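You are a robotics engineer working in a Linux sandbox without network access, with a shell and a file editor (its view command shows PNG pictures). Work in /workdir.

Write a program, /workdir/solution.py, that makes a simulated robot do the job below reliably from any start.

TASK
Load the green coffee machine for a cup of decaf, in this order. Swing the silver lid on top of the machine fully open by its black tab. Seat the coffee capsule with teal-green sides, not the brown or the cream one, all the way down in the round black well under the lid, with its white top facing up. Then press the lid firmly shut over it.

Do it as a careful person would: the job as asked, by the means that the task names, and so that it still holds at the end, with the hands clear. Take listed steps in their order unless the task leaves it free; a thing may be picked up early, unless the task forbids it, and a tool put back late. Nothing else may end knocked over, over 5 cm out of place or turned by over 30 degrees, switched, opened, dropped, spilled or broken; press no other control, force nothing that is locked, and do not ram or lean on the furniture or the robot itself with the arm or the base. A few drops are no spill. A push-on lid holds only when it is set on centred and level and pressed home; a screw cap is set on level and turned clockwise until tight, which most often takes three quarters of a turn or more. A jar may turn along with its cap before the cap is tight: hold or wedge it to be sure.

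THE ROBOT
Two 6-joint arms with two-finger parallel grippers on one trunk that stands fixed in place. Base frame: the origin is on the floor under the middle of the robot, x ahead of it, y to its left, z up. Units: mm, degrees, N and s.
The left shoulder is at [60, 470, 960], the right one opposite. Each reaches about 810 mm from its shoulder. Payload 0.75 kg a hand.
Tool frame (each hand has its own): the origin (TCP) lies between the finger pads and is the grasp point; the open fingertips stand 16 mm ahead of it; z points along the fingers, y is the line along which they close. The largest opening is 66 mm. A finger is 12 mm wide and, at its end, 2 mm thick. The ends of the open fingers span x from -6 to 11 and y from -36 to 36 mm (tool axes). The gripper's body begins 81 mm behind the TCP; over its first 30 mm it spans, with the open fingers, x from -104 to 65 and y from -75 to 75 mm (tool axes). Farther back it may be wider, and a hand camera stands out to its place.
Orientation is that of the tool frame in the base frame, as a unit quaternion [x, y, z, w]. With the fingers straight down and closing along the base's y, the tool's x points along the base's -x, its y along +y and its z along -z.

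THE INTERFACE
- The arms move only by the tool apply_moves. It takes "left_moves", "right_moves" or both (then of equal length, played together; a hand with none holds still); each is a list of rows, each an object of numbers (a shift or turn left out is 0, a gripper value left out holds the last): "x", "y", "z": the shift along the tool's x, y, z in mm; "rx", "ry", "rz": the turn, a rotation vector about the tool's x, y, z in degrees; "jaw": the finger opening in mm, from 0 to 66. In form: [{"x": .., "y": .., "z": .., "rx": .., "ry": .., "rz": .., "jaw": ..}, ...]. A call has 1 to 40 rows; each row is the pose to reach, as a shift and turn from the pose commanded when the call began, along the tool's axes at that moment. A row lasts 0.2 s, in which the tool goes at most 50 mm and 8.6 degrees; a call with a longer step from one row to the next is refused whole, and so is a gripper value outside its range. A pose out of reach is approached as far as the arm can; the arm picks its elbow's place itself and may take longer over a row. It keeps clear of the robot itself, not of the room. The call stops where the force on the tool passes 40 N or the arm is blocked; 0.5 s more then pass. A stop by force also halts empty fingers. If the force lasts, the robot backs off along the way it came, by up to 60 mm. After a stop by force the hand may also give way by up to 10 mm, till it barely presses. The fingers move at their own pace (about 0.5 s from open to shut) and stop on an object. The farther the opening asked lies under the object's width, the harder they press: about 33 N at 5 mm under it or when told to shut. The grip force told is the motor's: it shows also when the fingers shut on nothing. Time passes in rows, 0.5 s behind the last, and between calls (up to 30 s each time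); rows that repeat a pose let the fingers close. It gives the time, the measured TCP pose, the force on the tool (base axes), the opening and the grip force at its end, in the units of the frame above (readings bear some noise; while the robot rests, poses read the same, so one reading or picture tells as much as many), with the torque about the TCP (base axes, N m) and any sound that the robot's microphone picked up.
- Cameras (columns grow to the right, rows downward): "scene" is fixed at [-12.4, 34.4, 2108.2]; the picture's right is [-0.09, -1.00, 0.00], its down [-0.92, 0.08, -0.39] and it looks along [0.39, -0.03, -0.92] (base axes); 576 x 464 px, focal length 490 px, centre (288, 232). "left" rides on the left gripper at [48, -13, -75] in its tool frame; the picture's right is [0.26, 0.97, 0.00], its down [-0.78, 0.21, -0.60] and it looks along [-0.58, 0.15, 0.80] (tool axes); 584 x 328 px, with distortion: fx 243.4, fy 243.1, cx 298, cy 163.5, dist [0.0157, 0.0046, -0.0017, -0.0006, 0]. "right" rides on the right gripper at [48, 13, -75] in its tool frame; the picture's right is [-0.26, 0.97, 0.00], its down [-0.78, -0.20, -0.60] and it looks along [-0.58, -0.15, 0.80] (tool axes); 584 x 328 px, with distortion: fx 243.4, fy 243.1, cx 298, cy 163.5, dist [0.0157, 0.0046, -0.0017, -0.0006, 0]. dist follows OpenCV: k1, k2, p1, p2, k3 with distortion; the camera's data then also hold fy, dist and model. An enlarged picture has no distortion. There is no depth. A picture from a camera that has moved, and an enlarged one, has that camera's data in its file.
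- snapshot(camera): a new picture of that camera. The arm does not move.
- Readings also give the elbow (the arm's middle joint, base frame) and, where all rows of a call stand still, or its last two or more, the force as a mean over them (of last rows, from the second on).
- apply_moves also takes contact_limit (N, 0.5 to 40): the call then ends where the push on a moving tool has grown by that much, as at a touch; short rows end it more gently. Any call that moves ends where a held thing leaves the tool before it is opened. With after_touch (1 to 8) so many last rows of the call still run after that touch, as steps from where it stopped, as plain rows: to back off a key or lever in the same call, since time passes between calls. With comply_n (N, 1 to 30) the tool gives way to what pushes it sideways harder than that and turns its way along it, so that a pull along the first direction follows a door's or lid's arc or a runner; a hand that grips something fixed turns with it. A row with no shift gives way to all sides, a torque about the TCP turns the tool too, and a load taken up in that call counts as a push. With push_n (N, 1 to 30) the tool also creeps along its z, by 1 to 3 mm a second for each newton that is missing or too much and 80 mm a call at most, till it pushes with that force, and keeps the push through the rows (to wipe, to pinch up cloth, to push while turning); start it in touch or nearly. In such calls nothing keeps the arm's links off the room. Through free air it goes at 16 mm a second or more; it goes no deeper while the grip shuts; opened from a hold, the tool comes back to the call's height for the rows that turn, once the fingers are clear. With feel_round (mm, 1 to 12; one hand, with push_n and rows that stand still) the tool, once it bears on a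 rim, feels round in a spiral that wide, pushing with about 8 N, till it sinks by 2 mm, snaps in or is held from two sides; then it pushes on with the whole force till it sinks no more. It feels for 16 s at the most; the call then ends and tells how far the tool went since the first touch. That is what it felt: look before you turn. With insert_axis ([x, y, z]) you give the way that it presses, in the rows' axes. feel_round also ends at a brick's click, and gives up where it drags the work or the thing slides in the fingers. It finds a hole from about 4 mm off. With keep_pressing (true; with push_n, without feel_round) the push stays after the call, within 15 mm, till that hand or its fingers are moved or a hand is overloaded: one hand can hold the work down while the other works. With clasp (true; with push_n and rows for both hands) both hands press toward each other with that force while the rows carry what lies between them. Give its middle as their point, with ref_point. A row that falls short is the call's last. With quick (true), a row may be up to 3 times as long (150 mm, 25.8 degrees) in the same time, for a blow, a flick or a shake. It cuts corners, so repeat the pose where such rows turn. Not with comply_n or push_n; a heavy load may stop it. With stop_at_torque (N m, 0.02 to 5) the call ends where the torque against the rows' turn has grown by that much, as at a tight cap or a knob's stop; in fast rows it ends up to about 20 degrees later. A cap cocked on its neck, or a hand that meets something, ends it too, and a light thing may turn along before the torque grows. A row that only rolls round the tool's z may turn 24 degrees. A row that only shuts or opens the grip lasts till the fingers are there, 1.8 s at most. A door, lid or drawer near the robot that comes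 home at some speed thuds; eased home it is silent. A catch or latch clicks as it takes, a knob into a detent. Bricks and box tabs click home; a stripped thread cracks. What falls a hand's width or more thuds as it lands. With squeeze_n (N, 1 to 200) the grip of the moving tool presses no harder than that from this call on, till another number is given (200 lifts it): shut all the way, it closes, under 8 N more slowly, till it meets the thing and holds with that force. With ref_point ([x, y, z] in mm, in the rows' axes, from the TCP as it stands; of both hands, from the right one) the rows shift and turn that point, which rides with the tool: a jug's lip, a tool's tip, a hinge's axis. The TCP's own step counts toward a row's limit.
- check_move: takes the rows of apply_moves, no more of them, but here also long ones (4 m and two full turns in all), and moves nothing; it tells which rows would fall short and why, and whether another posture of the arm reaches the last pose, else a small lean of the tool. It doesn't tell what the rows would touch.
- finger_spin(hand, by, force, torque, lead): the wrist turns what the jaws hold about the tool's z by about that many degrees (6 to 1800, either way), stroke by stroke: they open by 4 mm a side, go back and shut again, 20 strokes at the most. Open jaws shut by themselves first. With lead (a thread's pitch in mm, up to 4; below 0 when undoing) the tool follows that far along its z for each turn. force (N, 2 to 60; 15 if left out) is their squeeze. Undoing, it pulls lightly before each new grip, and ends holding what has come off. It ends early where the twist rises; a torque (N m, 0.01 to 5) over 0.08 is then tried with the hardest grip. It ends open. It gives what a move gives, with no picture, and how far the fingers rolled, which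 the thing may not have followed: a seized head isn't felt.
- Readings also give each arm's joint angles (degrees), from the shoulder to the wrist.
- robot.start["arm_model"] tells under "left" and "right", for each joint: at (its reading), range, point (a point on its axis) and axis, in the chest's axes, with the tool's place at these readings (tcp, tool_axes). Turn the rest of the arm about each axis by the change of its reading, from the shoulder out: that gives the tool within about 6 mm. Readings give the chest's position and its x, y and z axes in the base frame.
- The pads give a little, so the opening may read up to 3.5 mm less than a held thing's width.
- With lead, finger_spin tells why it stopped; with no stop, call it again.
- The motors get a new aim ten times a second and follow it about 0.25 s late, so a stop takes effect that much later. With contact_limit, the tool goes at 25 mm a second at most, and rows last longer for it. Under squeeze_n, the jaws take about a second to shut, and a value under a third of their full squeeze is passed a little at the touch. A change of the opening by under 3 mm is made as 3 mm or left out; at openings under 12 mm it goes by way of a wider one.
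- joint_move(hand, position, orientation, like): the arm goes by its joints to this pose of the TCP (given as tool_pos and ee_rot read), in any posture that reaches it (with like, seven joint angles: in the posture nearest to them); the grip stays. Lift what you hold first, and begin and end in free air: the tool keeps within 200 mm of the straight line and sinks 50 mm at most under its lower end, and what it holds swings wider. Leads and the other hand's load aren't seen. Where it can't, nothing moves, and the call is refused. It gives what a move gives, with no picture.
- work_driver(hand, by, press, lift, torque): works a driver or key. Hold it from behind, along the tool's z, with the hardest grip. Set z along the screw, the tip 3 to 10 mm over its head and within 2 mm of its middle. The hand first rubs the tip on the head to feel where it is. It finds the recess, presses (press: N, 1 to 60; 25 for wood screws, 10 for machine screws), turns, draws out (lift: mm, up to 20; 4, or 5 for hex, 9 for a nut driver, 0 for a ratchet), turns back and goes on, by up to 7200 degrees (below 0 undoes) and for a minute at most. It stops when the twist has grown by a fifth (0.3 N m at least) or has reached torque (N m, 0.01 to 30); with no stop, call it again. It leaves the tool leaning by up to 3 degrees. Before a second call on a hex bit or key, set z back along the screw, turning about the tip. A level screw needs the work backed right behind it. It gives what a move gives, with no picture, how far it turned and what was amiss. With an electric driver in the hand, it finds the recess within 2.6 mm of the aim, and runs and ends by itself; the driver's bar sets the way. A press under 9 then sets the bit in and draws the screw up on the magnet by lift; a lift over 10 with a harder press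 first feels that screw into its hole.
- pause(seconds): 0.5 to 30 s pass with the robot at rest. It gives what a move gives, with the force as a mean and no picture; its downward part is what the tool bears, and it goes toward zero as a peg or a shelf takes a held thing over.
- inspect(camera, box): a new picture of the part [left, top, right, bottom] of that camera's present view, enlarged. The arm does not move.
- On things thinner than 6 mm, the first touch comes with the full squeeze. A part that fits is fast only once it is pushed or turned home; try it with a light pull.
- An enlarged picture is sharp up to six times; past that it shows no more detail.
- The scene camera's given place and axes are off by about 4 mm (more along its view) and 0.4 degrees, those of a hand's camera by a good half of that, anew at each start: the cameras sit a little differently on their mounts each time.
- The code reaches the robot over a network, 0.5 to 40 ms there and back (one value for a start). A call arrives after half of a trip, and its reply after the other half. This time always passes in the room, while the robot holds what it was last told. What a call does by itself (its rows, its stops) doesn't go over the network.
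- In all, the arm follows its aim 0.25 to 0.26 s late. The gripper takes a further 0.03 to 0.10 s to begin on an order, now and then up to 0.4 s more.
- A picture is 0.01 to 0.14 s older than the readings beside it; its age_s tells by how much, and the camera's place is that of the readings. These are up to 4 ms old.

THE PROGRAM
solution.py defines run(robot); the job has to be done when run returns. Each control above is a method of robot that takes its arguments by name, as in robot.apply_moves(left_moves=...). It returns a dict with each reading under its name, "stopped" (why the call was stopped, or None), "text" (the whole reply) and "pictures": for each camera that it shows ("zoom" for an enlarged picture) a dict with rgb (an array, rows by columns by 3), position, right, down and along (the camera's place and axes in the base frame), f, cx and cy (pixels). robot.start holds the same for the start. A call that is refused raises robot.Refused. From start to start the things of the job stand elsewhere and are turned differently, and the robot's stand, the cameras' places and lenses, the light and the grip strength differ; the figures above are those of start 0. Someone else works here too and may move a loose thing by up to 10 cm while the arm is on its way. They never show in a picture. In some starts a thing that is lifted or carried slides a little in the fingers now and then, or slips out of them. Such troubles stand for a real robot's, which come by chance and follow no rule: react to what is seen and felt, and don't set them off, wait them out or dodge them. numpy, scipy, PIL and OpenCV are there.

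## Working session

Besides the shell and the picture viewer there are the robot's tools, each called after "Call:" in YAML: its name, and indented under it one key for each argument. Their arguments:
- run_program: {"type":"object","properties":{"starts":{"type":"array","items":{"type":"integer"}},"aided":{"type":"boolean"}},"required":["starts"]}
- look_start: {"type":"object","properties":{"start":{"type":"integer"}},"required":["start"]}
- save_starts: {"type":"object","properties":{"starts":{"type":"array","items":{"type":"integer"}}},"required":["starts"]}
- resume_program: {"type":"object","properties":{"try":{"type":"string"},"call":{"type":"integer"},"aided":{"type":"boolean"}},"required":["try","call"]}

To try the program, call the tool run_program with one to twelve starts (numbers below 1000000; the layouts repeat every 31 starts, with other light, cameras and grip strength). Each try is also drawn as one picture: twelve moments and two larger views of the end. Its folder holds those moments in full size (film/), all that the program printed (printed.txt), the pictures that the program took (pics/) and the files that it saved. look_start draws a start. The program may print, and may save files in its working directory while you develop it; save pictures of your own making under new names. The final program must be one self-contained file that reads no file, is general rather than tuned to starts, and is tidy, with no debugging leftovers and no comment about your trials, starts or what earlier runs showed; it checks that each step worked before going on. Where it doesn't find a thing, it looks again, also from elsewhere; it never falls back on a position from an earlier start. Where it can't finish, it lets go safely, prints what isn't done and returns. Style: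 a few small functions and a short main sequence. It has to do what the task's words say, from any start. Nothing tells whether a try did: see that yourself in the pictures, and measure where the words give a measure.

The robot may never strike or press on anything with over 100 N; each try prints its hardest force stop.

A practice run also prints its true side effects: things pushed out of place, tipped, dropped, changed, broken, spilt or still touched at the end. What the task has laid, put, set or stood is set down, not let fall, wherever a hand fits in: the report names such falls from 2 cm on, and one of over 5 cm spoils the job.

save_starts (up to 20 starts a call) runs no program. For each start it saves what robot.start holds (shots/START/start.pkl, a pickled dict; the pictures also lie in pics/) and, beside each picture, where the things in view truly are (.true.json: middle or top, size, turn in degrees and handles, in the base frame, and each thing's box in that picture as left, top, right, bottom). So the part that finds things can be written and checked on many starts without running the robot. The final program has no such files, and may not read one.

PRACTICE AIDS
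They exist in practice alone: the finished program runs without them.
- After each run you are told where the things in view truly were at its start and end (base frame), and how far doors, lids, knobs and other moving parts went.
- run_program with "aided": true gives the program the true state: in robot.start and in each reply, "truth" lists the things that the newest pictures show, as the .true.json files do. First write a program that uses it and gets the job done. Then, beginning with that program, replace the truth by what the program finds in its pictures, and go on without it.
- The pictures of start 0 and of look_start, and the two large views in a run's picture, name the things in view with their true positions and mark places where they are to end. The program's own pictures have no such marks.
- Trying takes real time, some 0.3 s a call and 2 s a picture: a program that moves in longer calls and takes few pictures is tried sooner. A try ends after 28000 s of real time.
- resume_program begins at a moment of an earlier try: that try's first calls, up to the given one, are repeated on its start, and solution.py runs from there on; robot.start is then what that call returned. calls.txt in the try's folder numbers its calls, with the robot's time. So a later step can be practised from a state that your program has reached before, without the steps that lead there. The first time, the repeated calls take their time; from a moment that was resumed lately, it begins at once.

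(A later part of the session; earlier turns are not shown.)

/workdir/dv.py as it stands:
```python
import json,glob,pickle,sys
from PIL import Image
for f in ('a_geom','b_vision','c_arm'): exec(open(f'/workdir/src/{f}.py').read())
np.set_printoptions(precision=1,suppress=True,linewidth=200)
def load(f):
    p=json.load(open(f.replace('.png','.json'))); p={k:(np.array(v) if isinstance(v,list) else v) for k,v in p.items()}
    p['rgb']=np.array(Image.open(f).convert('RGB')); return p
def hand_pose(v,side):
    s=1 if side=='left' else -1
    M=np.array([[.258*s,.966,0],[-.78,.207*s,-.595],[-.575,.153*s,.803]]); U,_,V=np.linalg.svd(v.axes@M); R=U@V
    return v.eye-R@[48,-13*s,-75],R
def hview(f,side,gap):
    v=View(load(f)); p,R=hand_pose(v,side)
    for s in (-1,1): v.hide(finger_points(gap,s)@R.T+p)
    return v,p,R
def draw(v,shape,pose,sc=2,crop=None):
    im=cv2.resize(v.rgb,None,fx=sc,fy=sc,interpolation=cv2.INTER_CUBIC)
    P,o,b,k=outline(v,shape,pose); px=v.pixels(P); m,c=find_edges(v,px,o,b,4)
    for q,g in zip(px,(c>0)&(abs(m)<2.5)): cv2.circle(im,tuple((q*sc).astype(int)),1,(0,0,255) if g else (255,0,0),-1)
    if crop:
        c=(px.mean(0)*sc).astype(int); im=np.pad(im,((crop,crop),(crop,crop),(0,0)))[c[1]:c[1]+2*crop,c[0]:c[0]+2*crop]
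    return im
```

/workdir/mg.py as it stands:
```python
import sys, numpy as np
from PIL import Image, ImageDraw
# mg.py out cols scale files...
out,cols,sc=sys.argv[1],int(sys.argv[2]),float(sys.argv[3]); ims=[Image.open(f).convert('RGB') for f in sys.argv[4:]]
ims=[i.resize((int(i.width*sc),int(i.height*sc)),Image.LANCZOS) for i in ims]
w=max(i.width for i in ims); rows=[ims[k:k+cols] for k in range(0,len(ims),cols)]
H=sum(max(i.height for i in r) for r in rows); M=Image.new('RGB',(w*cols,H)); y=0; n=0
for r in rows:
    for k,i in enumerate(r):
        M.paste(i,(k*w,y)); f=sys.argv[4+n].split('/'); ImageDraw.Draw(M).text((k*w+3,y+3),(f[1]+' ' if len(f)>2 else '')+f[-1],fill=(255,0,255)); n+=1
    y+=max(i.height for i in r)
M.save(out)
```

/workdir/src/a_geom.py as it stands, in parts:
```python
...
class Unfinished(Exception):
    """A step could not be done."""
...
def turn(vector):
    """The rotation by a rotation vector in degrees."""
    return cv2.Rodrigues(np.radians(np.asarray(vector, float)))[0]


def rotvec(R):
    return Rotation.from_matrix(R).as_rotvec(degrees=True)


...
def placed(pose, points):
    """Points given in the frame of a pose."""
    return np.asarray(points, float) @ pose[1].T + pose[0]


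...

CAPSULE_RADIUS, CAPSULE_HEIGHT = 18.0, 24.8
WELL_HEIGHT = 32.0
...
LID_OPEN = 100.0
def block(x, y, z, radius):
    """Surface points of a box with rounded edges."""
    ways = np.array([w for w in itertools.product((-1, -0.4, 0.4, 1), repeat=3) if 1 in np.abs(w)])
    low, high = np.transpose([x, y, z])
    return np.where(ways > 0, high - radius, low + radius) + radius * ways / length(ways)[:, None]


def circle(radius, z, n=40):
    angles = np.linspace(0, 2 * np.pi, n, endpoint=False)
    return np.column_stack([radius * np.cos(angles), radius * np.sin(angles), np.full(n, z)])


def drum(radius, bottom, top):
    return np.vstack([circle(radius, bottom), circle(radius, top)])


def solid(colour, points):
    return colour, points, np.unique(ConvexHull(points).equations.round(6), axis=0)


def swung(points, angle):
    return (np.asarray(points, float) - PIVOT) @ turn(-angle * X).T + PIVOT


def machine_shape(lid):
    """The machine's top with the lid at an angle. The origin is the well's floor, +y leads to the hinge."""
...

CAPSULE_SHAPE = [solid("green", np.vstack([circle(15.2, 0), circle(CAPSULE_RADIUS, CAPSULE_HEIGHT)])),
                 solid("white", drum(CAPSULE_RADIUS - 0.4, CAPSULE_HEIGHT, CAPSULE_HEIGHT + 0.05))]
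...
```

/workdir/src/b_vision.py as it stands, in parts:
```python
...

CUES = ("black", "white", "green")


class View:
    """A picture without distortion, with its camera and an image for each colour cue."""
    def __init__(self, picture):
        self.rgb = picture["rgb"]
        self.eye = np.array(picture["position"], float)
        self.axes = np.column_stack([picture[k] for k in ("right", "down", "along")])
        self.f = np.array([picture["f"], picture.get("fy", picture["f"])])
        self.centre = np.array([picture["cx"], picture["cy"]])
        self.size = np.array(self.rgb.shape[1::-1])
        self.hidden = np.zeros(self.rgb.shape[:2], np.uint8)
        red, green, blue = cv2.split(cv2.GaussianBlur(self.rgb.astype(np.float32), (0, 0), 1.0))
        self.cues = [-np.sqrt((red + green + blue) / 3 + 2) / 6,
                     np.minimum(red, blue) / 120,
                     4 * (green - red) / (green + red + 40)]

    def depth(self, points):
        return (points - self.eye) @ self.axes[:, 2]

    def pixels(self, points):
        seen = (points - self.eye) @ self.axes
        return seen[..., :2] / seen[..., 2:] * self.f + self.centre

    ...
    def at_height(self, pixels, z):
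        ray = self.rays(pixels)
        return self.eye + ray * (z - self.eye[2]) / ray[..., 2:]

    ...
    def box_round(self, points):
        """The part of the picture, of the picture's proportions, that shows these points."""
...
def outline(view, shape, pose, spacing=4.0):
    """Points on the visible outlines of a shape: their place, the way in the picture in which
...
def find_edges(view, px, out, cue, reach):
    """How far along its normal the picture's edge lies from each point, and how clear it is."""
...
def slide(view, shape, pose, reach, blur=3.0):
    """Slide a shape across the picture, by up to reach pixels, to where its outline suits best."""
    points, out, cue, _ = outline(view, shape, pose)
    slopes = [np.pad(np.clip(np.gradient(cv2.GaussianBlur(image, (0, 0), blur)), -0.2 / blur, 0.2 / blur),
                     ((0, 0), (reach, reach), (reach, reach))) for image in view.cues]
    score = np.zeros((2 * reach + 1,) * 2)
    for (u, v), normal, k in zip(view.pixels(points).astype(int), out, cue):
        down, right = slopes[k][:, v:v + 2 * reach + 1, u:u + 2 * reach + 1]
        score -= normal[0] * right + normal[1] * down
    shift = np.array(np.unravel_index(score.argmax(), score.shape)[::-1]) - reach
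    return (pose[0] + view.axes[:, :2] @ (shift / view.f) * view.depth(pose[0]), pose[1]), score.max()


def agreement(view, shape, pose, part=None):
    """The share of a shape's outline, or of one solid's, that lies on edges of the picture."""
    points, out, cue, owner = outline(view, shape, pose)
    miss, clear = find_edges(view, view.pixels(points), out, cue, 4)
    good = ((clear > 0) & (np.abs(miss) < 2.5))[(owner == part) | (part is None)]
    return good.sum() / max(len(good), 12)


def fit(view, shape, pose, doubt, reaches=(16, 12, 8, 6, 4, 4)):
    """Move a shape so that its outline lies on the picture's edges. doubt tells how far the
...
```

Call:
run_program:
  starts: [18,25,23,5,26]
  aided: true

```text
start 18: the program ran to its end; ended at 0 s after 3 calls; force stops 0; side effects: none; picture: runs/011_start18/film.png
truly, at the start (base frame, mm): coffee machine lid middle [440.0, 51.0, 1173.0], turned to -0.0 degrees (shut 0.0, open 100.0); decaf coffee capsule middle [345.0, -290.0, 948.0], turned 25.0 degrees; coffee machine capsule well top [440.0, 55.0, 1136.0], turned 0.0 degrees; coffee machine plug middle [340.0, 323.0, 1026.0], turned 0.0 degrees; coffee machine cord middle [356.0, 277.0, 951.0]; coffee machine small cup key middle [410.0, 170.0, 1138.0], slid to -0.0 (shut 0.0, open 2.0); coffee machine large cup key middle [470.0, 170.0, 1138.0], slid to -0.0 (shut 0.0, open 2.0); coffee machine middle [497.0, 105.0, 1052.0], turned 0.0 degrees; stirring spoon middle [480.0, -160.0, 940.0], turned -165.0 degrees; coffee machine tank middle [568.0, 170.0, 1034.0], turned 0.0 degrees; milk frother plug middle [680.0, 323.0, 1026.0], turned 0.0 degrees
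truly, at the end (base frame, mm): coffee machine lid middle [440.0, 51.0, 1173.0], turned to -0.0 degrees (shut 0.0, open 100.0); decaf coffee capsule middle [345.0, -290.0, 948.0], turned 25.0 degrees; coffee machine capsule well top [440.0, 55.0, 1136.0], turned 0.0 degrees; coffee machine plug middle [340.0, 323.0, 1026.0], turned 0.0 degrees; coffee machine cord middle [356.0, 277.0, 951.0]; coffee machine small cup key middle [410.0, 170.0, 1138.0], slid to -0.0 (shut 0.0, open 2.0); coffee machine large cup key middle [470.0, 170.0, 1138.0], slid to -0.0 (shut 0.0, open 2.0); coffee machine middle [497.0, 105.0, 1052.0], turned 0.0 degrees; stirring spoon middle [480.0, -160.0, 940.0], turned -165.0 degrees; coffee machine tank middle [568.0, 170.0, 1034.0], turned 0.0 degrees; milk frother plug middle [680.0, 323.0, 1026.0], turned 0.0 degrees
truly, parts that move: coffee machine lid turns from 0 (shut) to 100 (open) degrees: -0 at the start, -0 to -0 on the way, -0 at the end; coffee machine small cup key slides from 0 (shut) to 2 (open) mm: -0 at the start, -0 to -0 on the way, -0 at the end; coffee machine large cup key slides from 0 (shut) to 2 (open) mm: -0 at the start, -0 to -0 on the way, -0 at the end

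start 25: the program ran to its end; ended at 0 s after 3 calls; force stops 0; side effects: none; picture: runs/011_start25/film.png
truly, at the start (base frame, mm): coffee machine lid middle [440.0, 51.0, 1173.0], turned to -0.0 degrees (shut 0.0, open 100.0); decaf coffee capsule middle [384.0, -318.0, 948.0], turned -23.0 degrees; coffee machine capsule well top [440.0, 55.0, 1136.0], turned 0.0 degrees; coffee machine plug middle [340.0, 323.0, 1026.0], turned 0.0 degrees; coffee machine cord middle [356.0, 277.0, 951.0]; coffee machine small cup key middle [410.0, 170.0, 1138.0], slid to -0.0 (shut 0.0, open 2.0); coffee machine large cup key middle [470.0, 170.0, 1138.0], slid to -0.0 (shut 0.0, open 2.0); coffee machine middle [497.0, 105.0, 1052.0], turned 0.0 degrees; stirring spoon middle [480.0, -160.0, 940.0], turned -165.0 degrees; coffee machine tank middle [568.0, 170.0, 1034.0], turned 0.0 degrees; milk frother plug middle [680.0, 323.0, 1026.0], turned 0.0 degrees
truly, at the end (base frame, mm): coffee machine lid middle [440.0, 51.0, 1173.0], turned to -0.0 degrees (shut 0.0, open 100.0); decaf coffee capsule middle [384.0, -318.0, 948.0], turned -23.0 degrees; coffee machine capsule well top [440.0, 55.0, 1136.0], turned 0.0 degrees; coffee machine plug middle [340.0, 323.0, 1026.0], turned 0.0 degrees; coffee machine cord middle [356.0, 277.0, 951.0]; coffee machine small cup key middle [410.0, 170.0, 1138.0], slid to -0.0 (shut 0.0, open 2.0); coffee machine large cup key middle [470.0, 170.0, 1138.0], slid to -0.0 (shut 0.0, open 2.0); coffee machine middle [497.0, 105.0, 1052.0], turned 0.0 degrees; stirring spoon middle [480.0, -160.0, 940.0], turned -165.0 degrees; coffee machine tank middle [568.0, 170.0, 1034.0], turned 0.0 degrees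; milk frother plug middle [680.0, 323.0, 1026.0], turned 0.0 degrees
truly, parts that move: coffee machine lid turns from 0 (shut) to 100 (open) degrees: -0 at the start, -0 to -0 on the way, -0 at the end; coffee machine small cup key slides from 0 (shut) to 2 (open) mm: -0 at the start, -0 to -0 on the way, -0 at the end; coffee machine large cup key slides from 0 (shut) to 2 (open) mm: -0 at the start, -0 to -0 on the way, -0 at the end

start 23: the program ran to its end; ended at 0 s after 3 calls; force stops 0; side effects: none; picture: runs/011_start23/film.png
truly, at the start (base frame, mm): coffee machine lid middle [590.0, 201.0, 1173.0], turned to -0.0 degrees (shut 0.0, open 100.0); decaf coffee capsule middle [524.0, -234.0, 948.0], turned 143.0 degrees; coffee machine capsule well top [590.0, 205.0, 1136.0], turned 0.0 degrees; coffee machine plug middle [490.0, 473.0, 1026.0], turned 0.0 degrees; coffee machine cord middle [506.0, 427.0, 951.0]; coffee machine small cup key middle [560.0, 320.0, 1138.0], slid to -0.0 (shut 0.0, open 2.0); coffee machine large cup key middle [620.0, 320.0, 1138.0], slid to -0.0 (shut 0.0, open 2.0); coffee machine middle [647.0, 255.0, 1052.0], turned 0.0 degrees
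truly, at the end (base frame, mm): coffee machine lid middle [590.0, 201.0, 1173.0], turned to -0.0 degrees (shut 0.0, open 100.0); decaf coffee capsule middle [524.0, -234.0, 948.0], turned 143.0 degrees; coffee machine capsule well top [590.0, 205.0, 1136.0], turned 0.0 degrees; coffee machine plug middle [490.0, 473.0, 1026.0], turned 0.0 degrees; coffee machine cord middle [506.0, 427.0, 951.0]; coffee machine small cup key middle [560.0, 320.0, 1138.0], slid to -0.0 (shut 0.0, open 2.0); coffee machine large cup key middle [620.0, 320.0, 1138.0], slid to -0.0 (shut 0.0, open 2.0); coffee machine middle [647.0, 255.0, 1052.0], turned 0.0 degrees
truly, parts that move: coffee machine lid turns from 0 (shut) to 100 (open) degrees: -0 at the start, -0 to -0 on the way, -0 at the end; coffee machine small cup key slides from 0 (shut) to 2 (open) mm: -0 at the start, -0 to -0 on the way, -0 at the end; coffee machine large cup key slides from 0 (shut) to 2 (open) mm: -0 at the start, -0 to -0 on the way, -0 at the end

start 5: the program ran to its end; ended at 0 s after 3 calls; force stops 0; side effects: none; picture: runs/011_start5/film.png
truly, at the start (base frame, mm): coffee machine lid middle [440.0, 51.0, 1173.0], turned to -0.0 degrees (shut 0.0, open 100.0); decaf coffee capsule middle [302.0, -275.0, 948.0], turned 95.0 degrees; coffee machine capsule well top [440.0, 55.0, 1136.0], turned 0.0 degrees; coffee machine plug middle [340.0, 323.0, 1026.0], turned 0.0 degrees; coffee machine cord middle [356.0, 277.0, 951.0]; coffee machine small cup key middle [410.0, 170.0, 1138.0], slid to -0.0 (shut 0.0, open 2.0); coffee machine large cup key middle [470.0, 170.0, 1138.0], slid to -0.0 (shut 0.0, open 2.0); coffee machine middle [497.0, 105.0, 1052.0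], turned 0.0 degrees; stirring spoon middle [480.0, -160.0, 940.0], turned -165.0 degrees; coffee machine tank middle [568.0, 170.0, 1034.0], turned 0.0 degrees; milk frother plug middle [680.0, 323.0, 1026.0], turned 0.0 degrees
truly, at the end (base frame, mm): coffee machine lid middle [440.0, 51.0, 1173.0], turned to -0.0 degrees (shut 0.0, open 100.0); decaf coffee capsule middle [302.0, -275.0, 948.0], turned 95.0 degrees; coffee machine capsule well top [440.0, 55.0, 1136.0], turned 0.0 degrees; coffee machine plug middle [340.0, 323.0, 1026.0], turned 0.0 degrees; coffee machine cord middle [356.0, 277.0, 951.0]; coffee machine small cup key middle [410.0, 170.0, 1138.0], slid to -0.0 (shut 0.0, open 2.0); coffee machine large cup key middle [470.0, 170.0, 1138.0], slid to -0.0 (shut 0.0, open 2.0); coffee machine middle [497.0, 105.0, 1052.0], turned 0.0 degrees; stirring spoon middle [480.0, -160.0, 940.0], turned -165.0 degrees; coffee machine tank middle [568.0, 170.0, 1034.0], turned 0.0 degrees; milk frother plug middle [680.0, 323.0, 1026.0], turned 0.0 degrees
truly, parts that move: coffee machine lid turns from 0 (shut) to 100 (open) degrees: -0 at the start, -0 to -0 on the way, -0 at the end; coffee machine small cup key slides from 0 (shut) to 2 (open) mm: -0 at the start, -0 to -0 on the way, -0 at the end; coffee machine large cup key slides from 0 (shut) to 2 (open) mm: -0 at the start, -0 to -0 on the way, -0 at the end

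start 26: the program ran to its end; ended at 0 s after 3 calls; force stops 0; side effects: none; picture: runs/011_start26/film.png
truly, at the start (base frame, mm): coffee machine lid middle [440.0, 51.0, 1173.0], turned to -0.0 degrees (shut 0.0, open 100.0); decaf coffee capsule middle [345.0, -309.0, 948.0], turned 71.0 degrees; coffee machine capsule well top [440.0, 55.0, 1136.0], turned 0.0 degrees; coffee machine plug middle [340.0, 323.0, 1026.0], turned 0.0 degrees; coffee machine cord middle [356.0, 277.0, 951.0]; coffee machine small cup key middle [410.0, 170.0, 1138.0], slid to -0.0 (shut 0.0, open 2.0); coffee machine large cup key middle [470.0, 170.0, 1138.0], slid to -0.0 (shut 0.0, open 2.0); coffee machine middle [497.0, 105.0, 1052.0], turned 0.0 degrees; stirring spoon middle [480.0, -160.0, 940.0], turned -165.0 degrees; coffee machine tank middle [568.0, 170.0, 1034.0], turned 0.0 degrees; milk frother plug middle [680.0, 323.0, 1026.0], turned 0.0 degrees
truly, at the end (base frame, mm): coffee machine lid middle [440.0, 51.0, 1173.0], turned to -0.0 degrees (shut 0.0, open 100.0); decaf coffee capsule middle [345.0, -309.0, 948.0], turned 71.0 degrees; coffee machine capsule well top [440.0, 55.0, 1136.0], turned 0.0 degrees; coffee machine plug middle [340.0, 323.0, 1026.0], turned 0.0 degrees; coffee machine cord middle [356.0, 277.0, 951.0]; coffee machine small cup key middle [410.0, 170.0, 1138.0], slid to -0.0 (shut 0.0, open 2.0); coffee machine large cup key middle [470.0, 170.0, 1138.0], slid to -0.0 (shut 0.0, open 2.0); coffee machine middle [497.0, 105.0, 1052.0], turned 0.0 degrees; stirring spoon middle [480.0, -160.0, 940.0], turned -165.0 degrees; coffee machine tank middle [568.0, 170.0, 1034.0], turned 0.0 degrees; milk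 frother plug middle [680.0, 323.0, 1026.0], turned 0.0 degrees
truly, parts that move: coffee machine lid turns from 0 (shut) to 100 (open) degrees: -0 at the start, -0 to -0 on the way, -0 at the end; coffee machine small cup key slides from 0 (shut) to 2 (open) mm: -0 at the start, -0 to -0 on the way, -0 at the end; coffee machine large cup key slides from 0 (shut) to 2 (open) mm: -0 at the start, -0 to -0 on the way, -0 at the end
```

```bash
cd /workdir; python3 mg.py v/a.png 5 0.55 runs/011_start*/pics/001_zoom.png runs/011_start*/pics/002_zoom.png runs/011_start*/pics/003_zoom.png
```

```text
(no output)
```

View /workdir/v/a.png

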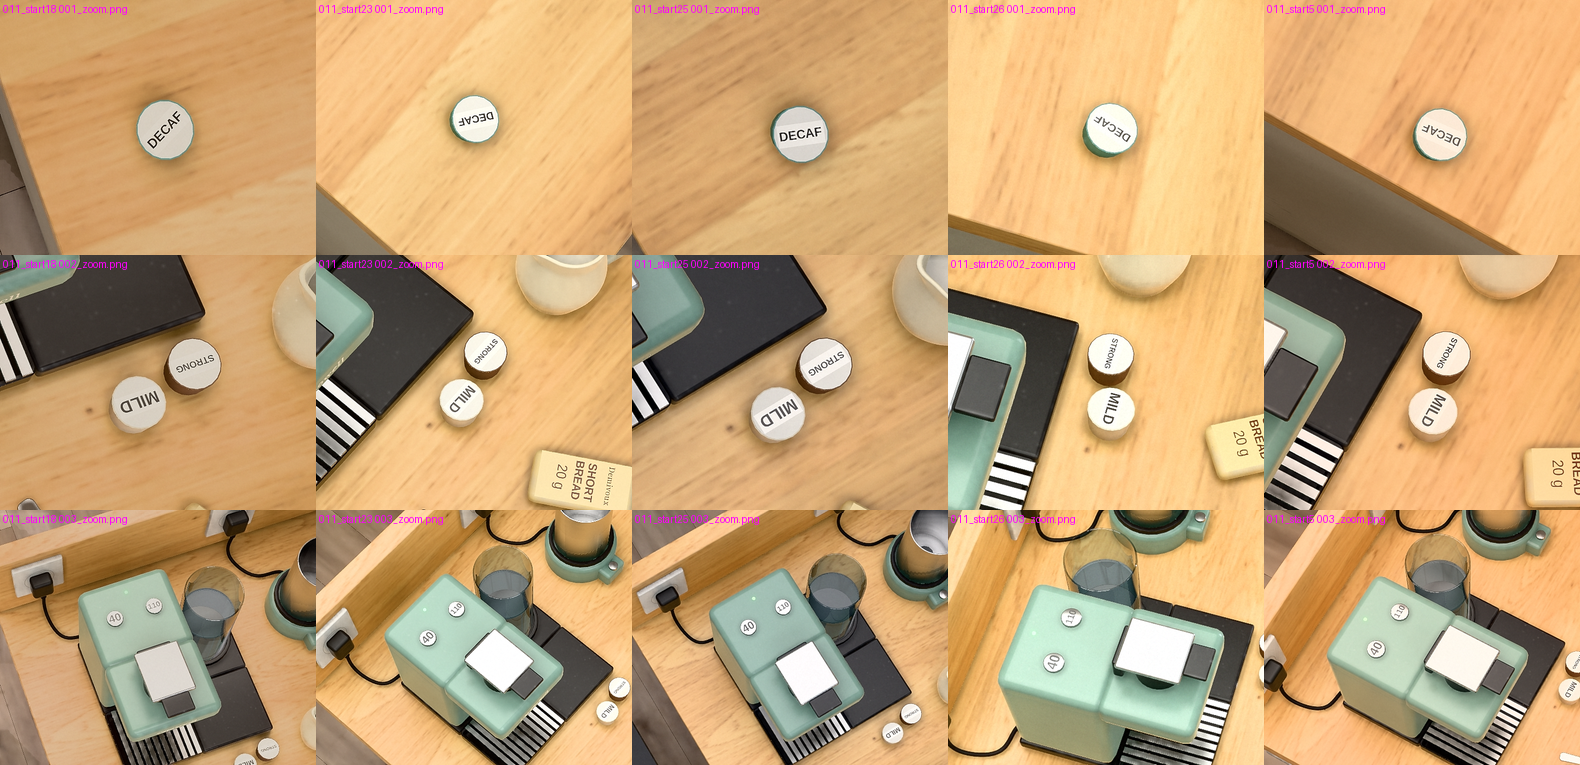

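```bash
cd /workdir; python3 - <<'E'
s=open('src/b_vision.py').read()
s=s.replace('''                     4 * (green - red) / (green + red + 40)]
''','''                     4 * (green - red) / (green + red + 40)]
        self.slopes = {}
''')
s=s.replace('''    slopes = [np.pad(np.clip(np.gradient(cv2.GaussianBlur(image, (0, 0), blur)), -0.2 / blur, 0.2 / blur),
                     ((0, 0), (reach, reach), (reach, reach))) for image in view.cues]
    score''','''    if (reach, blur) not in view.slopes:
        slopes = [np.gradient(cv2.GaussianBlur(image, (0, 0), blur)) for image in view.cues]
        view.slopes[reach, blur] = np.pad(np.clip(slopes, -0.2 / blur, 0.2 / blur), [(0, 0)] * 2 + [(reach, reach)] * 2)
    score''')
s=s.replace("down, right = slopes[k][:, v:","down, right = view.slopes[reach, blur][k, :, v:")
s=s.replace('''CUES = ("black", "white", "green")

''','''CUES = ("black", "white", "green")
BLACK, WHITE, GREEN = range(3)

''')
open('src/b_vision.py','w').write(s)
E
cat > src/d_find.py <<'E'
# ---------------------------------------------------------------- finding things

MACHINE_TOP = block((-75, 75), (-70, 180), (-20, 45), 1)
LID_SPACE = block((-45, 45), (-85, 65), (-15, 55), 1)


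def overview(robot):
    return View(robot.snapshot(camera="scene")["pictures"]["scene"])


def enlarged(robot, points):
    """An enlarged picture of these points from the scene camera."""
    box = View(robot.start["pictures"]["scene"]).box_round(points)
    return View(robot.inspect(camera="scene", box=box)["pictures"]["zoom"])


def patches(view, mask, z):
    """The patches of a mask, taken to lie at a height: the place, area and span of each."""
    for line in cv2.findContours(mask.astype(np.uint8), cv2.RETR_EXTERNAL, cv2.CHAIN_APPROX_NONE)[0]:
        if len(line) > 12:
            flat = view.at_height(line[:, 0] + 0.5, z)[:, :2].astype(np.float32)
            middle, radius = cv2.minEnclosingCircle(flat)
            yield np.array([*middle, z]), cv2.contourArea(flat), 2 * radius


def find_machine(robot, lid):
    """Try the machine's shape on every large green patch, at all headings and likely heights."""
    view, shape = overview(robot), machine_shape(lid)
    trials = [slide(view, shape, (spot - R @ (60 * Y), R), 20, 1.5)
              for z in (1050, 1120, 1190)
              for spot, area, _ in patches(view, view.cues[GREEN] > 0.12, z) if area > 8000
              for R in (turn(yaw * Z) for yaw in range(0, 360, 15))]
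    for pose, _ in sorted(trials, key=lambda trial: -trial[1])[:3]:
        pose, _ = fit(view, shape, pose, (40, 40, 60, 0.3, 0.3, 10), (6, 5, 4, 3, 3))
        pose, share = fit(enlarged(robot, placed(pose, MACHINE_TOP)), shape, pose, (20, 20, 40, 0.3, 0.3, 5))
        if share > 0.6:
            return pose
    raise Unfinished("the coffee machine is not to be seen")


def lid_angle(view, machine):
    """The angle at which the outlines of the lid and its tab suit a picture best."""
    def merit(angle):
        points, out, cue, owner = outline(view, machine_shape(angle), machine)
        miss, clear = find_edges(view, view.pixels(points), out, cue, 6)
        return (clear * np.exp(-(miss / 3) ** 2))[owner < 2].sum()
    return max(np.arange(-2, LID_OPEN + 5), key=merit)


def resting_poses(spot):
    """The ways in which the capsule can rest on a spot: upright, on its top, or on its side."""
    side = turn(np.degrees(np.arctan2(CAPSULE_HEIGHT, CAPSULE_RADIUS - CAPSULE_FOOT)) * Y)
    for R in (np.eye(3), turn(180 * X), *(turn(yaw * Z) @ side for yaw in range(0, 360, 30))):
        middle = R[:, 2] * CAPSULE_HEIGHT / 2
        yield spot - middle * (X + Y) - Z * (CAPSULE_SHAPE[0][1] @ R[2]).min(), R


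def teal(view, pose):
    """How green the greenest part within the capsule's outline is."""
    inside = np.zeros_like(view.hidden)
    corners = view.pixels(placed(pose, CAPSULE_SHAPE[0][1])).astype(np.int32)
    cv2.fillConvexPoly(inside, cv2.convexHull(corners), 1)
    values = view.cues[GREEN][cv2.dilate(inside, None) > 0]
    return np.percentile(values, 97) if len(values) else 0.0


def examine(view, spot):
    """The resting pose of the capsule that suits a picture of a spot best, and how well."""
    reach = int(25 * view.f[0] / view.depth(spot))
    start, _ = max((slide(view, CAPSULE_SHAPE, pose, reach) for pose in resting_poses(spot)), key=lambda trial: trial[1])
    return fit(view, CAPSULE_SHAPE, start, (10, 10, 10, 2, 2, 15), (8, 6, 4, 4))
E
sed -i 's/^CAPSULE_RADIUS, CAPSULE_HEIGHT = 18.0, 24.8/CAPSULE_RADIUS, CAPSULE_FOOT, CAPSULE_HEIGHT = 18.0, 15.2, 24.8/; s/circle(15.2, 0)/circle(CAPSULE_FOOT, 0)/' src/a_geom.py
sed -i "s/('a_geom','b_vision','c_arm')/('a_geom','b_vision','c_arm','d_find')/" dv.py
cat > t12.py <<'E'
exec(open('dv.py').read())
import time
class Rb:
    def __init__(s,n): s.n=n; s.start={'pictures':{'scene':load(f'runs/011_start{n}/pics/000_scene.png')}}
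    def snapshot(s,camera): return s.start
    def inspect(s,camera,box): return {'pictures':{'zoom':load(f'runs/011_start{s.n}/pics/003_zoom.png')}}
ims=[]
for s in (18,25,23,5,26):
    T={x['name']:x for x in json.load(open(f'shots/{s}/pics/000_scene.true.json'))['things']}
    W=np.array(T['coffee machine capsule well']['top']); C=np.array(T['decaf coffee capsule']['centre'])-12*Z
    t0=time.time(); M=find_machine(Rb(s),0); v=View(load(f'runs/011_start{s}/pics/003_zoom.png')); t1=time.time()
    print(s,M[0]-W,rotvec(M[1]),round(agreement(v,machine_shape(0),M),2),'lid',lid_angle(v,M),'%.1f %.1f s'%(t1-t0,time.time()-t1))
    ims.append(draw(v,machine_shape(0),M,1))
    for f,p in (('001',C),('002',W+[115,-117,-200]),('002',W+[160,-105,-200])):
        v=View(load(f'runs/011_start{s}/pics/{f}_zoom.png')); q=p+M[0]-W; pose,g=examine(v,q)
        print('    ',pose[0]-q,pose[1][:,2],round(g,2),'teal %.2f'%teal(v,pose),'white %.2f'%np.median(map_coordinates(v.cues[2],v.pixels(placed(pose,circle(14,24.8))).T[::-1])))
Image.fromarray(np.hstack(ims[:3])).save('v/a.png')
E
python3 t12.py
```

```text
18 [  5.8   4.2 -16.7] [ 0.4 -0.4 -0.1] 0.81 lid -2.0 0.3 0.6 s
     [-1.  -6.3 -5.7] [ 0. -0.  1.] 1.0 teal 0.18 white -0.07
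     [-2.6 -5.2 12.4] [-0.  0.  1.] 0.9 teal -0.06 white -0.07
     [ 3.3 -1.5 -7.7] [0. 0. 1.] 0.73 teal -0.06 white -0.07
25 [  7.6   1.5 -26.3] [ 0.5 -0.4  0.1] 0.87 lid -2.0 0.3 0.6 s
     [ -2.  -10.7  -2.9] [ 0. -0.  1.] 1.0 teal 0.35 white -0.04
     [-1.6 -5.9 13.5] [-0.1 -0.   1. ] 0.83 teal -0.02 white -0.04
     [ 4.  -4.5 -7. ] [-0.  0.  1.] 0.76 teal -0.02 white -0.04
23 [ 14.9  23.  -44.8] [ 0.5 -0.5  0.6] 0.72 lid -2.0 0.4 0.6 s
     [ -3.4 -21.6   5.5] [ 0. -0.  1.] 1.0 teal 0.38 white -0.02
     [ -0.6 -11.5   9.1] [-0. -0.  1.] 0.88 teal -0.00 white -0.02
     [ 3.6 -8.8  0.9] [-0. -0.  1.] 0.73 teal -0.00 white -0.02
5 [ 7.1 -2.7 -9. ] [ 0.6 -0.4 -1. ] 0.62 lid 0.0 0.4 0.6 s
     [-5.8 -8.3  0.2] [-0.  0.  1.] 1.0 teal 0.31 white -0.14
     [-4.3 -6.2 11.4] [-0.  0.  1.] 0.82 teal -0.05 white -0.14
     [ 2.3 -4.9 -4.3] [0. 0. 1.] 0.69 teal -0.05 white -0.12
26 [  6.3   1.2 -11.7] [ 0.5 -0.4  0.3] 0.77 lid -1.0 0.4 0.7 s
     [-3.  -5.1 -6.3] [-0.  0.  1.] 1.0 teal 0.47 white -0.00
     [-4.4 -2.8  6.9] [-0.  0.  1.] 0.78 teal 0.00 white 0.00
     [ 1.6 -2.3 -5.7] [0. 0. 1.] 0.67 teal 0.00 white -0.00
```

View /workdir/v/a.png

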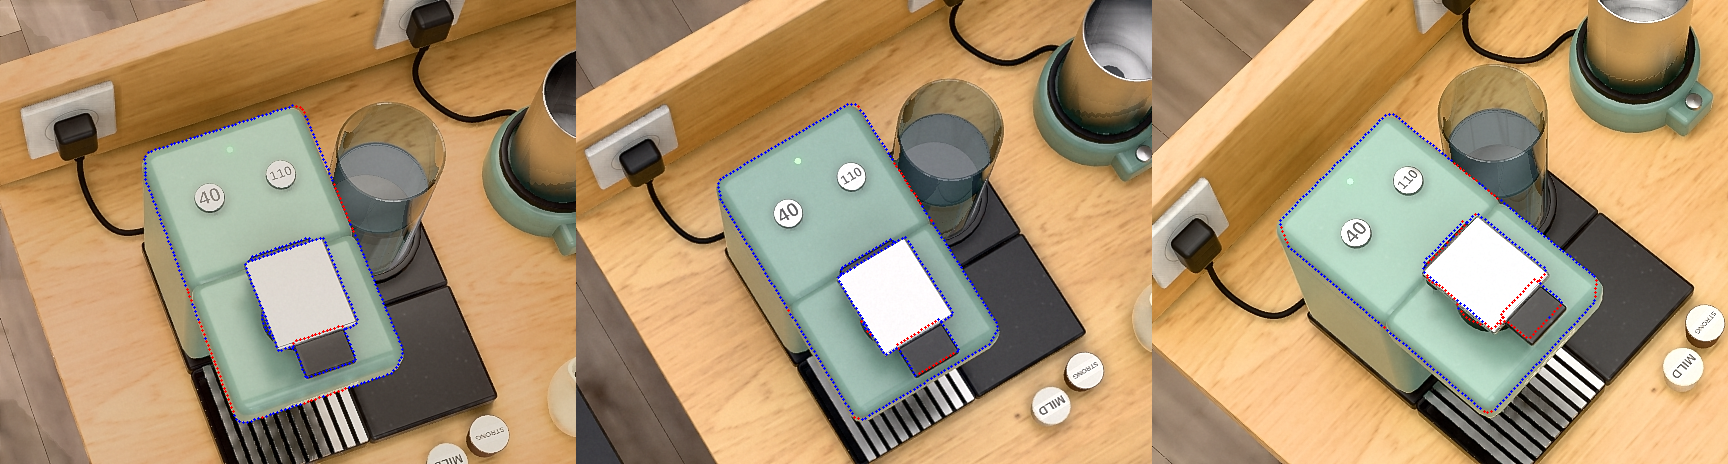

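```bash
cd /workdir; cat > t13.py <<'E'
exec(open('dv.py').read())
from scipy.optimize import minimize
def shape(q,lid=0):
    hx,y0,zb,r,y1,y2,tx,kr,tz,bx0,bx1,by0,by1=q
    return [solid("black", swung(block((-20, 20), (-60, -33), (35, 41), 2), lid)),
            solid("silver", swung(block((-31.7, 31.7), (-33, 40), (33.3, 41.2), 1.5), lid)),
            solid("black", drum(28, 0, WELL_HEIGHT)),
            solid("black", block((-24, 24), (37, 47), (-2, 31), 2)),
            solid("green", block((-hx, hx), (y0, 80), (zb, 0), r)),
            solid("green", block((-tx, tx), (y1, y2), (-188, 0), r)),
            solid("white", drum(kr,3,4)+[30,115,0]),solid("white", drum(kr,3,4)+[-30,115,0]),
            solid("black", block((bx0,bx1),(by0,by1),(-200,tz),2))]
q=np.array([70,-60,-50,11,52,175,70,11,-185,-70.5,184.5,-75,175.])
V=[];P=[]
for s in (18,25,23,5,26):
    T={x['name']:x for x in json.load(open(f'shots/{s}/pics/000_scene.true.json'))['things']}
    W=np.array(T['coffee machine capsule well']['top']); v=View(load(f'runs/011_start{s}/pics/003_zoom.png'))
    p,_=slide(v,shape(q)[:8],(W,np.eye(3)),30); p,g=fit(v,shape(q)[:8],p,(5,5,.3,.3,.3,1)); V.append(v); P.append(p); print(p[0]-W,g)
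Image.fromarray(np.hstack([draw(V[k],shape(q),P[k],2)[100:,:1100] for k in (2,4)])).save('v/a.png')
E
python3 t13.py
```

```text
[ 1.2 -1.8 -0.5] 0.8967889908256881
[ 1.3 -5.2 -0.5] 0.7769953051643192
[-0.9  4.   0.5] 0.8031319910514542
[ 2.4 -5.  -0.2] 0.8056112224448898
[ 0.3 -1.6 -0.3] 0.8055555555555556
```

View /workdir/v/a.png

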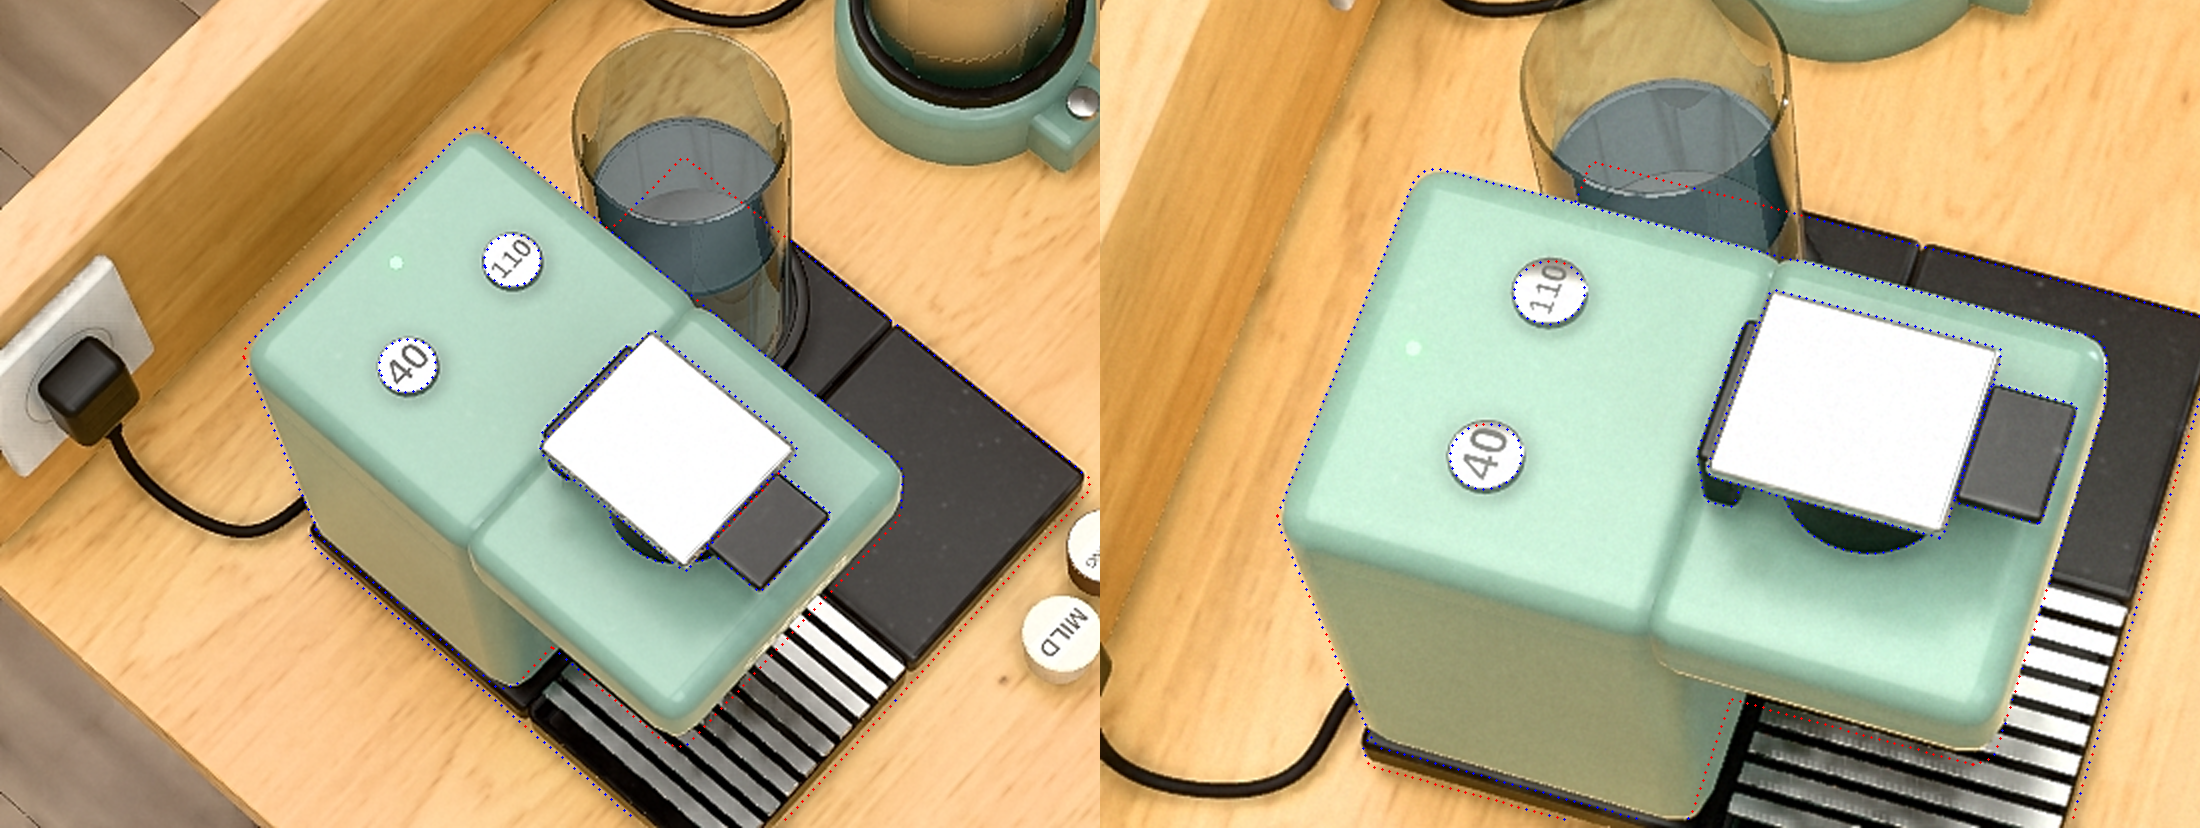

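```bash
cd /workdir; cat >> t13.py <<'E'
def merit(q):
    S=shape(q); t=0;n=0
    for v,p in zip(V,P):
        pts,out,cue,own=outline(v,S,p); m,c=find_edges(v,v.pixels(pts),out,cue,5); t+=(c*np.exp(-(m/2.)**2)).sum(); n+=len(m)
    return t/n
q[2]=-35;q[4]=45;q[11]=-71
for it in range(5):
    P=[fit(v,shape(q),p,(5,5,.3,.3,.3,1),(6,4,4))[0] for v,p in zip(V,P)]
    for k in range(len(q)):
        if k in (12,): continue
        st=(4 if k in(2,8) else 1 if k!=7 else .3)/(1+it/2)
        q=max((q+d*st*np.eye(len(q))[k] for d in (-2,-1,0,1,2)),key=merit)
    print(q,merit(q))
for v,p in zip(V,P):
    for n in (9,8):
        r,g=fit(v,shape(q)[:n],(p[0]+(p[0]-v.eye)*.012,p[1]),(20,20,40,.3,.3,5)); print(n,r[0]-p[0],rotvec(r[1]),round(g,2),end=' | ')
    print()
E
python3 t13.py
```

```text
[ 1.2 -1.8 -0.5] 0.8967889908256881
[ 1.3 -5.2 -0.5] 0.7769953051643192
[-0.9  4.   0.5] 0.8031319910514542
[ 2.4 -5.  -0.2] 0.8056112224448898
[ 0.3 -1.6 -0.3] 0.8055555555555556
[  70.   -61.   -39.    11.    47.   175.    70.    11.  -185.   -69.5  184.5  -71.   175. ] 0.7518705456703281
[  70.   -60.3  -41.7   11.    48.3  175.    70.    11.  -185.   -68.8  184.5  -71.   175. ] 0.7764732462280154
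[  70.   -60.3  -41.7   11.    49.3  175.    70.    11.  -185.   -68.8  184.5  -71.   175. ] 0.7809659251448343
[  70.   -59.9  -41.7   11.    48.9  175.    70.    11.  -185.   -68.8  184.5  -71.   175. ] 0.7827598847556041
[  70.   -59.9  -41.7   11.    49.3  175.    70.    11.  -185.   -68.8  184.5  -71.3  175. ] 0.7849283863002208
9 [ 0.3  0.4 -1.2] [-0.5 -0.2  0.2] 0.94 | 8 [ 0.6  0.6 -1.7] [-0.5 -0.1  0.2] 0.91 | 
9 [ 0.4  0.4 -2. ] [-1.1 -0.2  0.1] 0.91 | 8 [  2.7   3.3 -11.6] [-0.7  0.   0.3] 0.96 | 
9 [ 0.6  0.7 -2. ] [-0.8 -0.5  0.4] 0.94 | 8 [ 1.2  1.3 -3.5] [-0.7 -0.4  0.5] 0.87 | 
9 [-4.8 -3.3 12.7] [-0.9 -0.2 -0.2] 0.93 | 8 [-0.4  0.2  1. ] [-0.1 -0.1  0.2] 0.9 | 
9 [-0.9 -0.4  1.8] [-0.6 -0.  -0.3] 0.93 | 8 [ 1.5  1.  -3. ] [-0.4  0.2 -0. ] 0.86 | 
```

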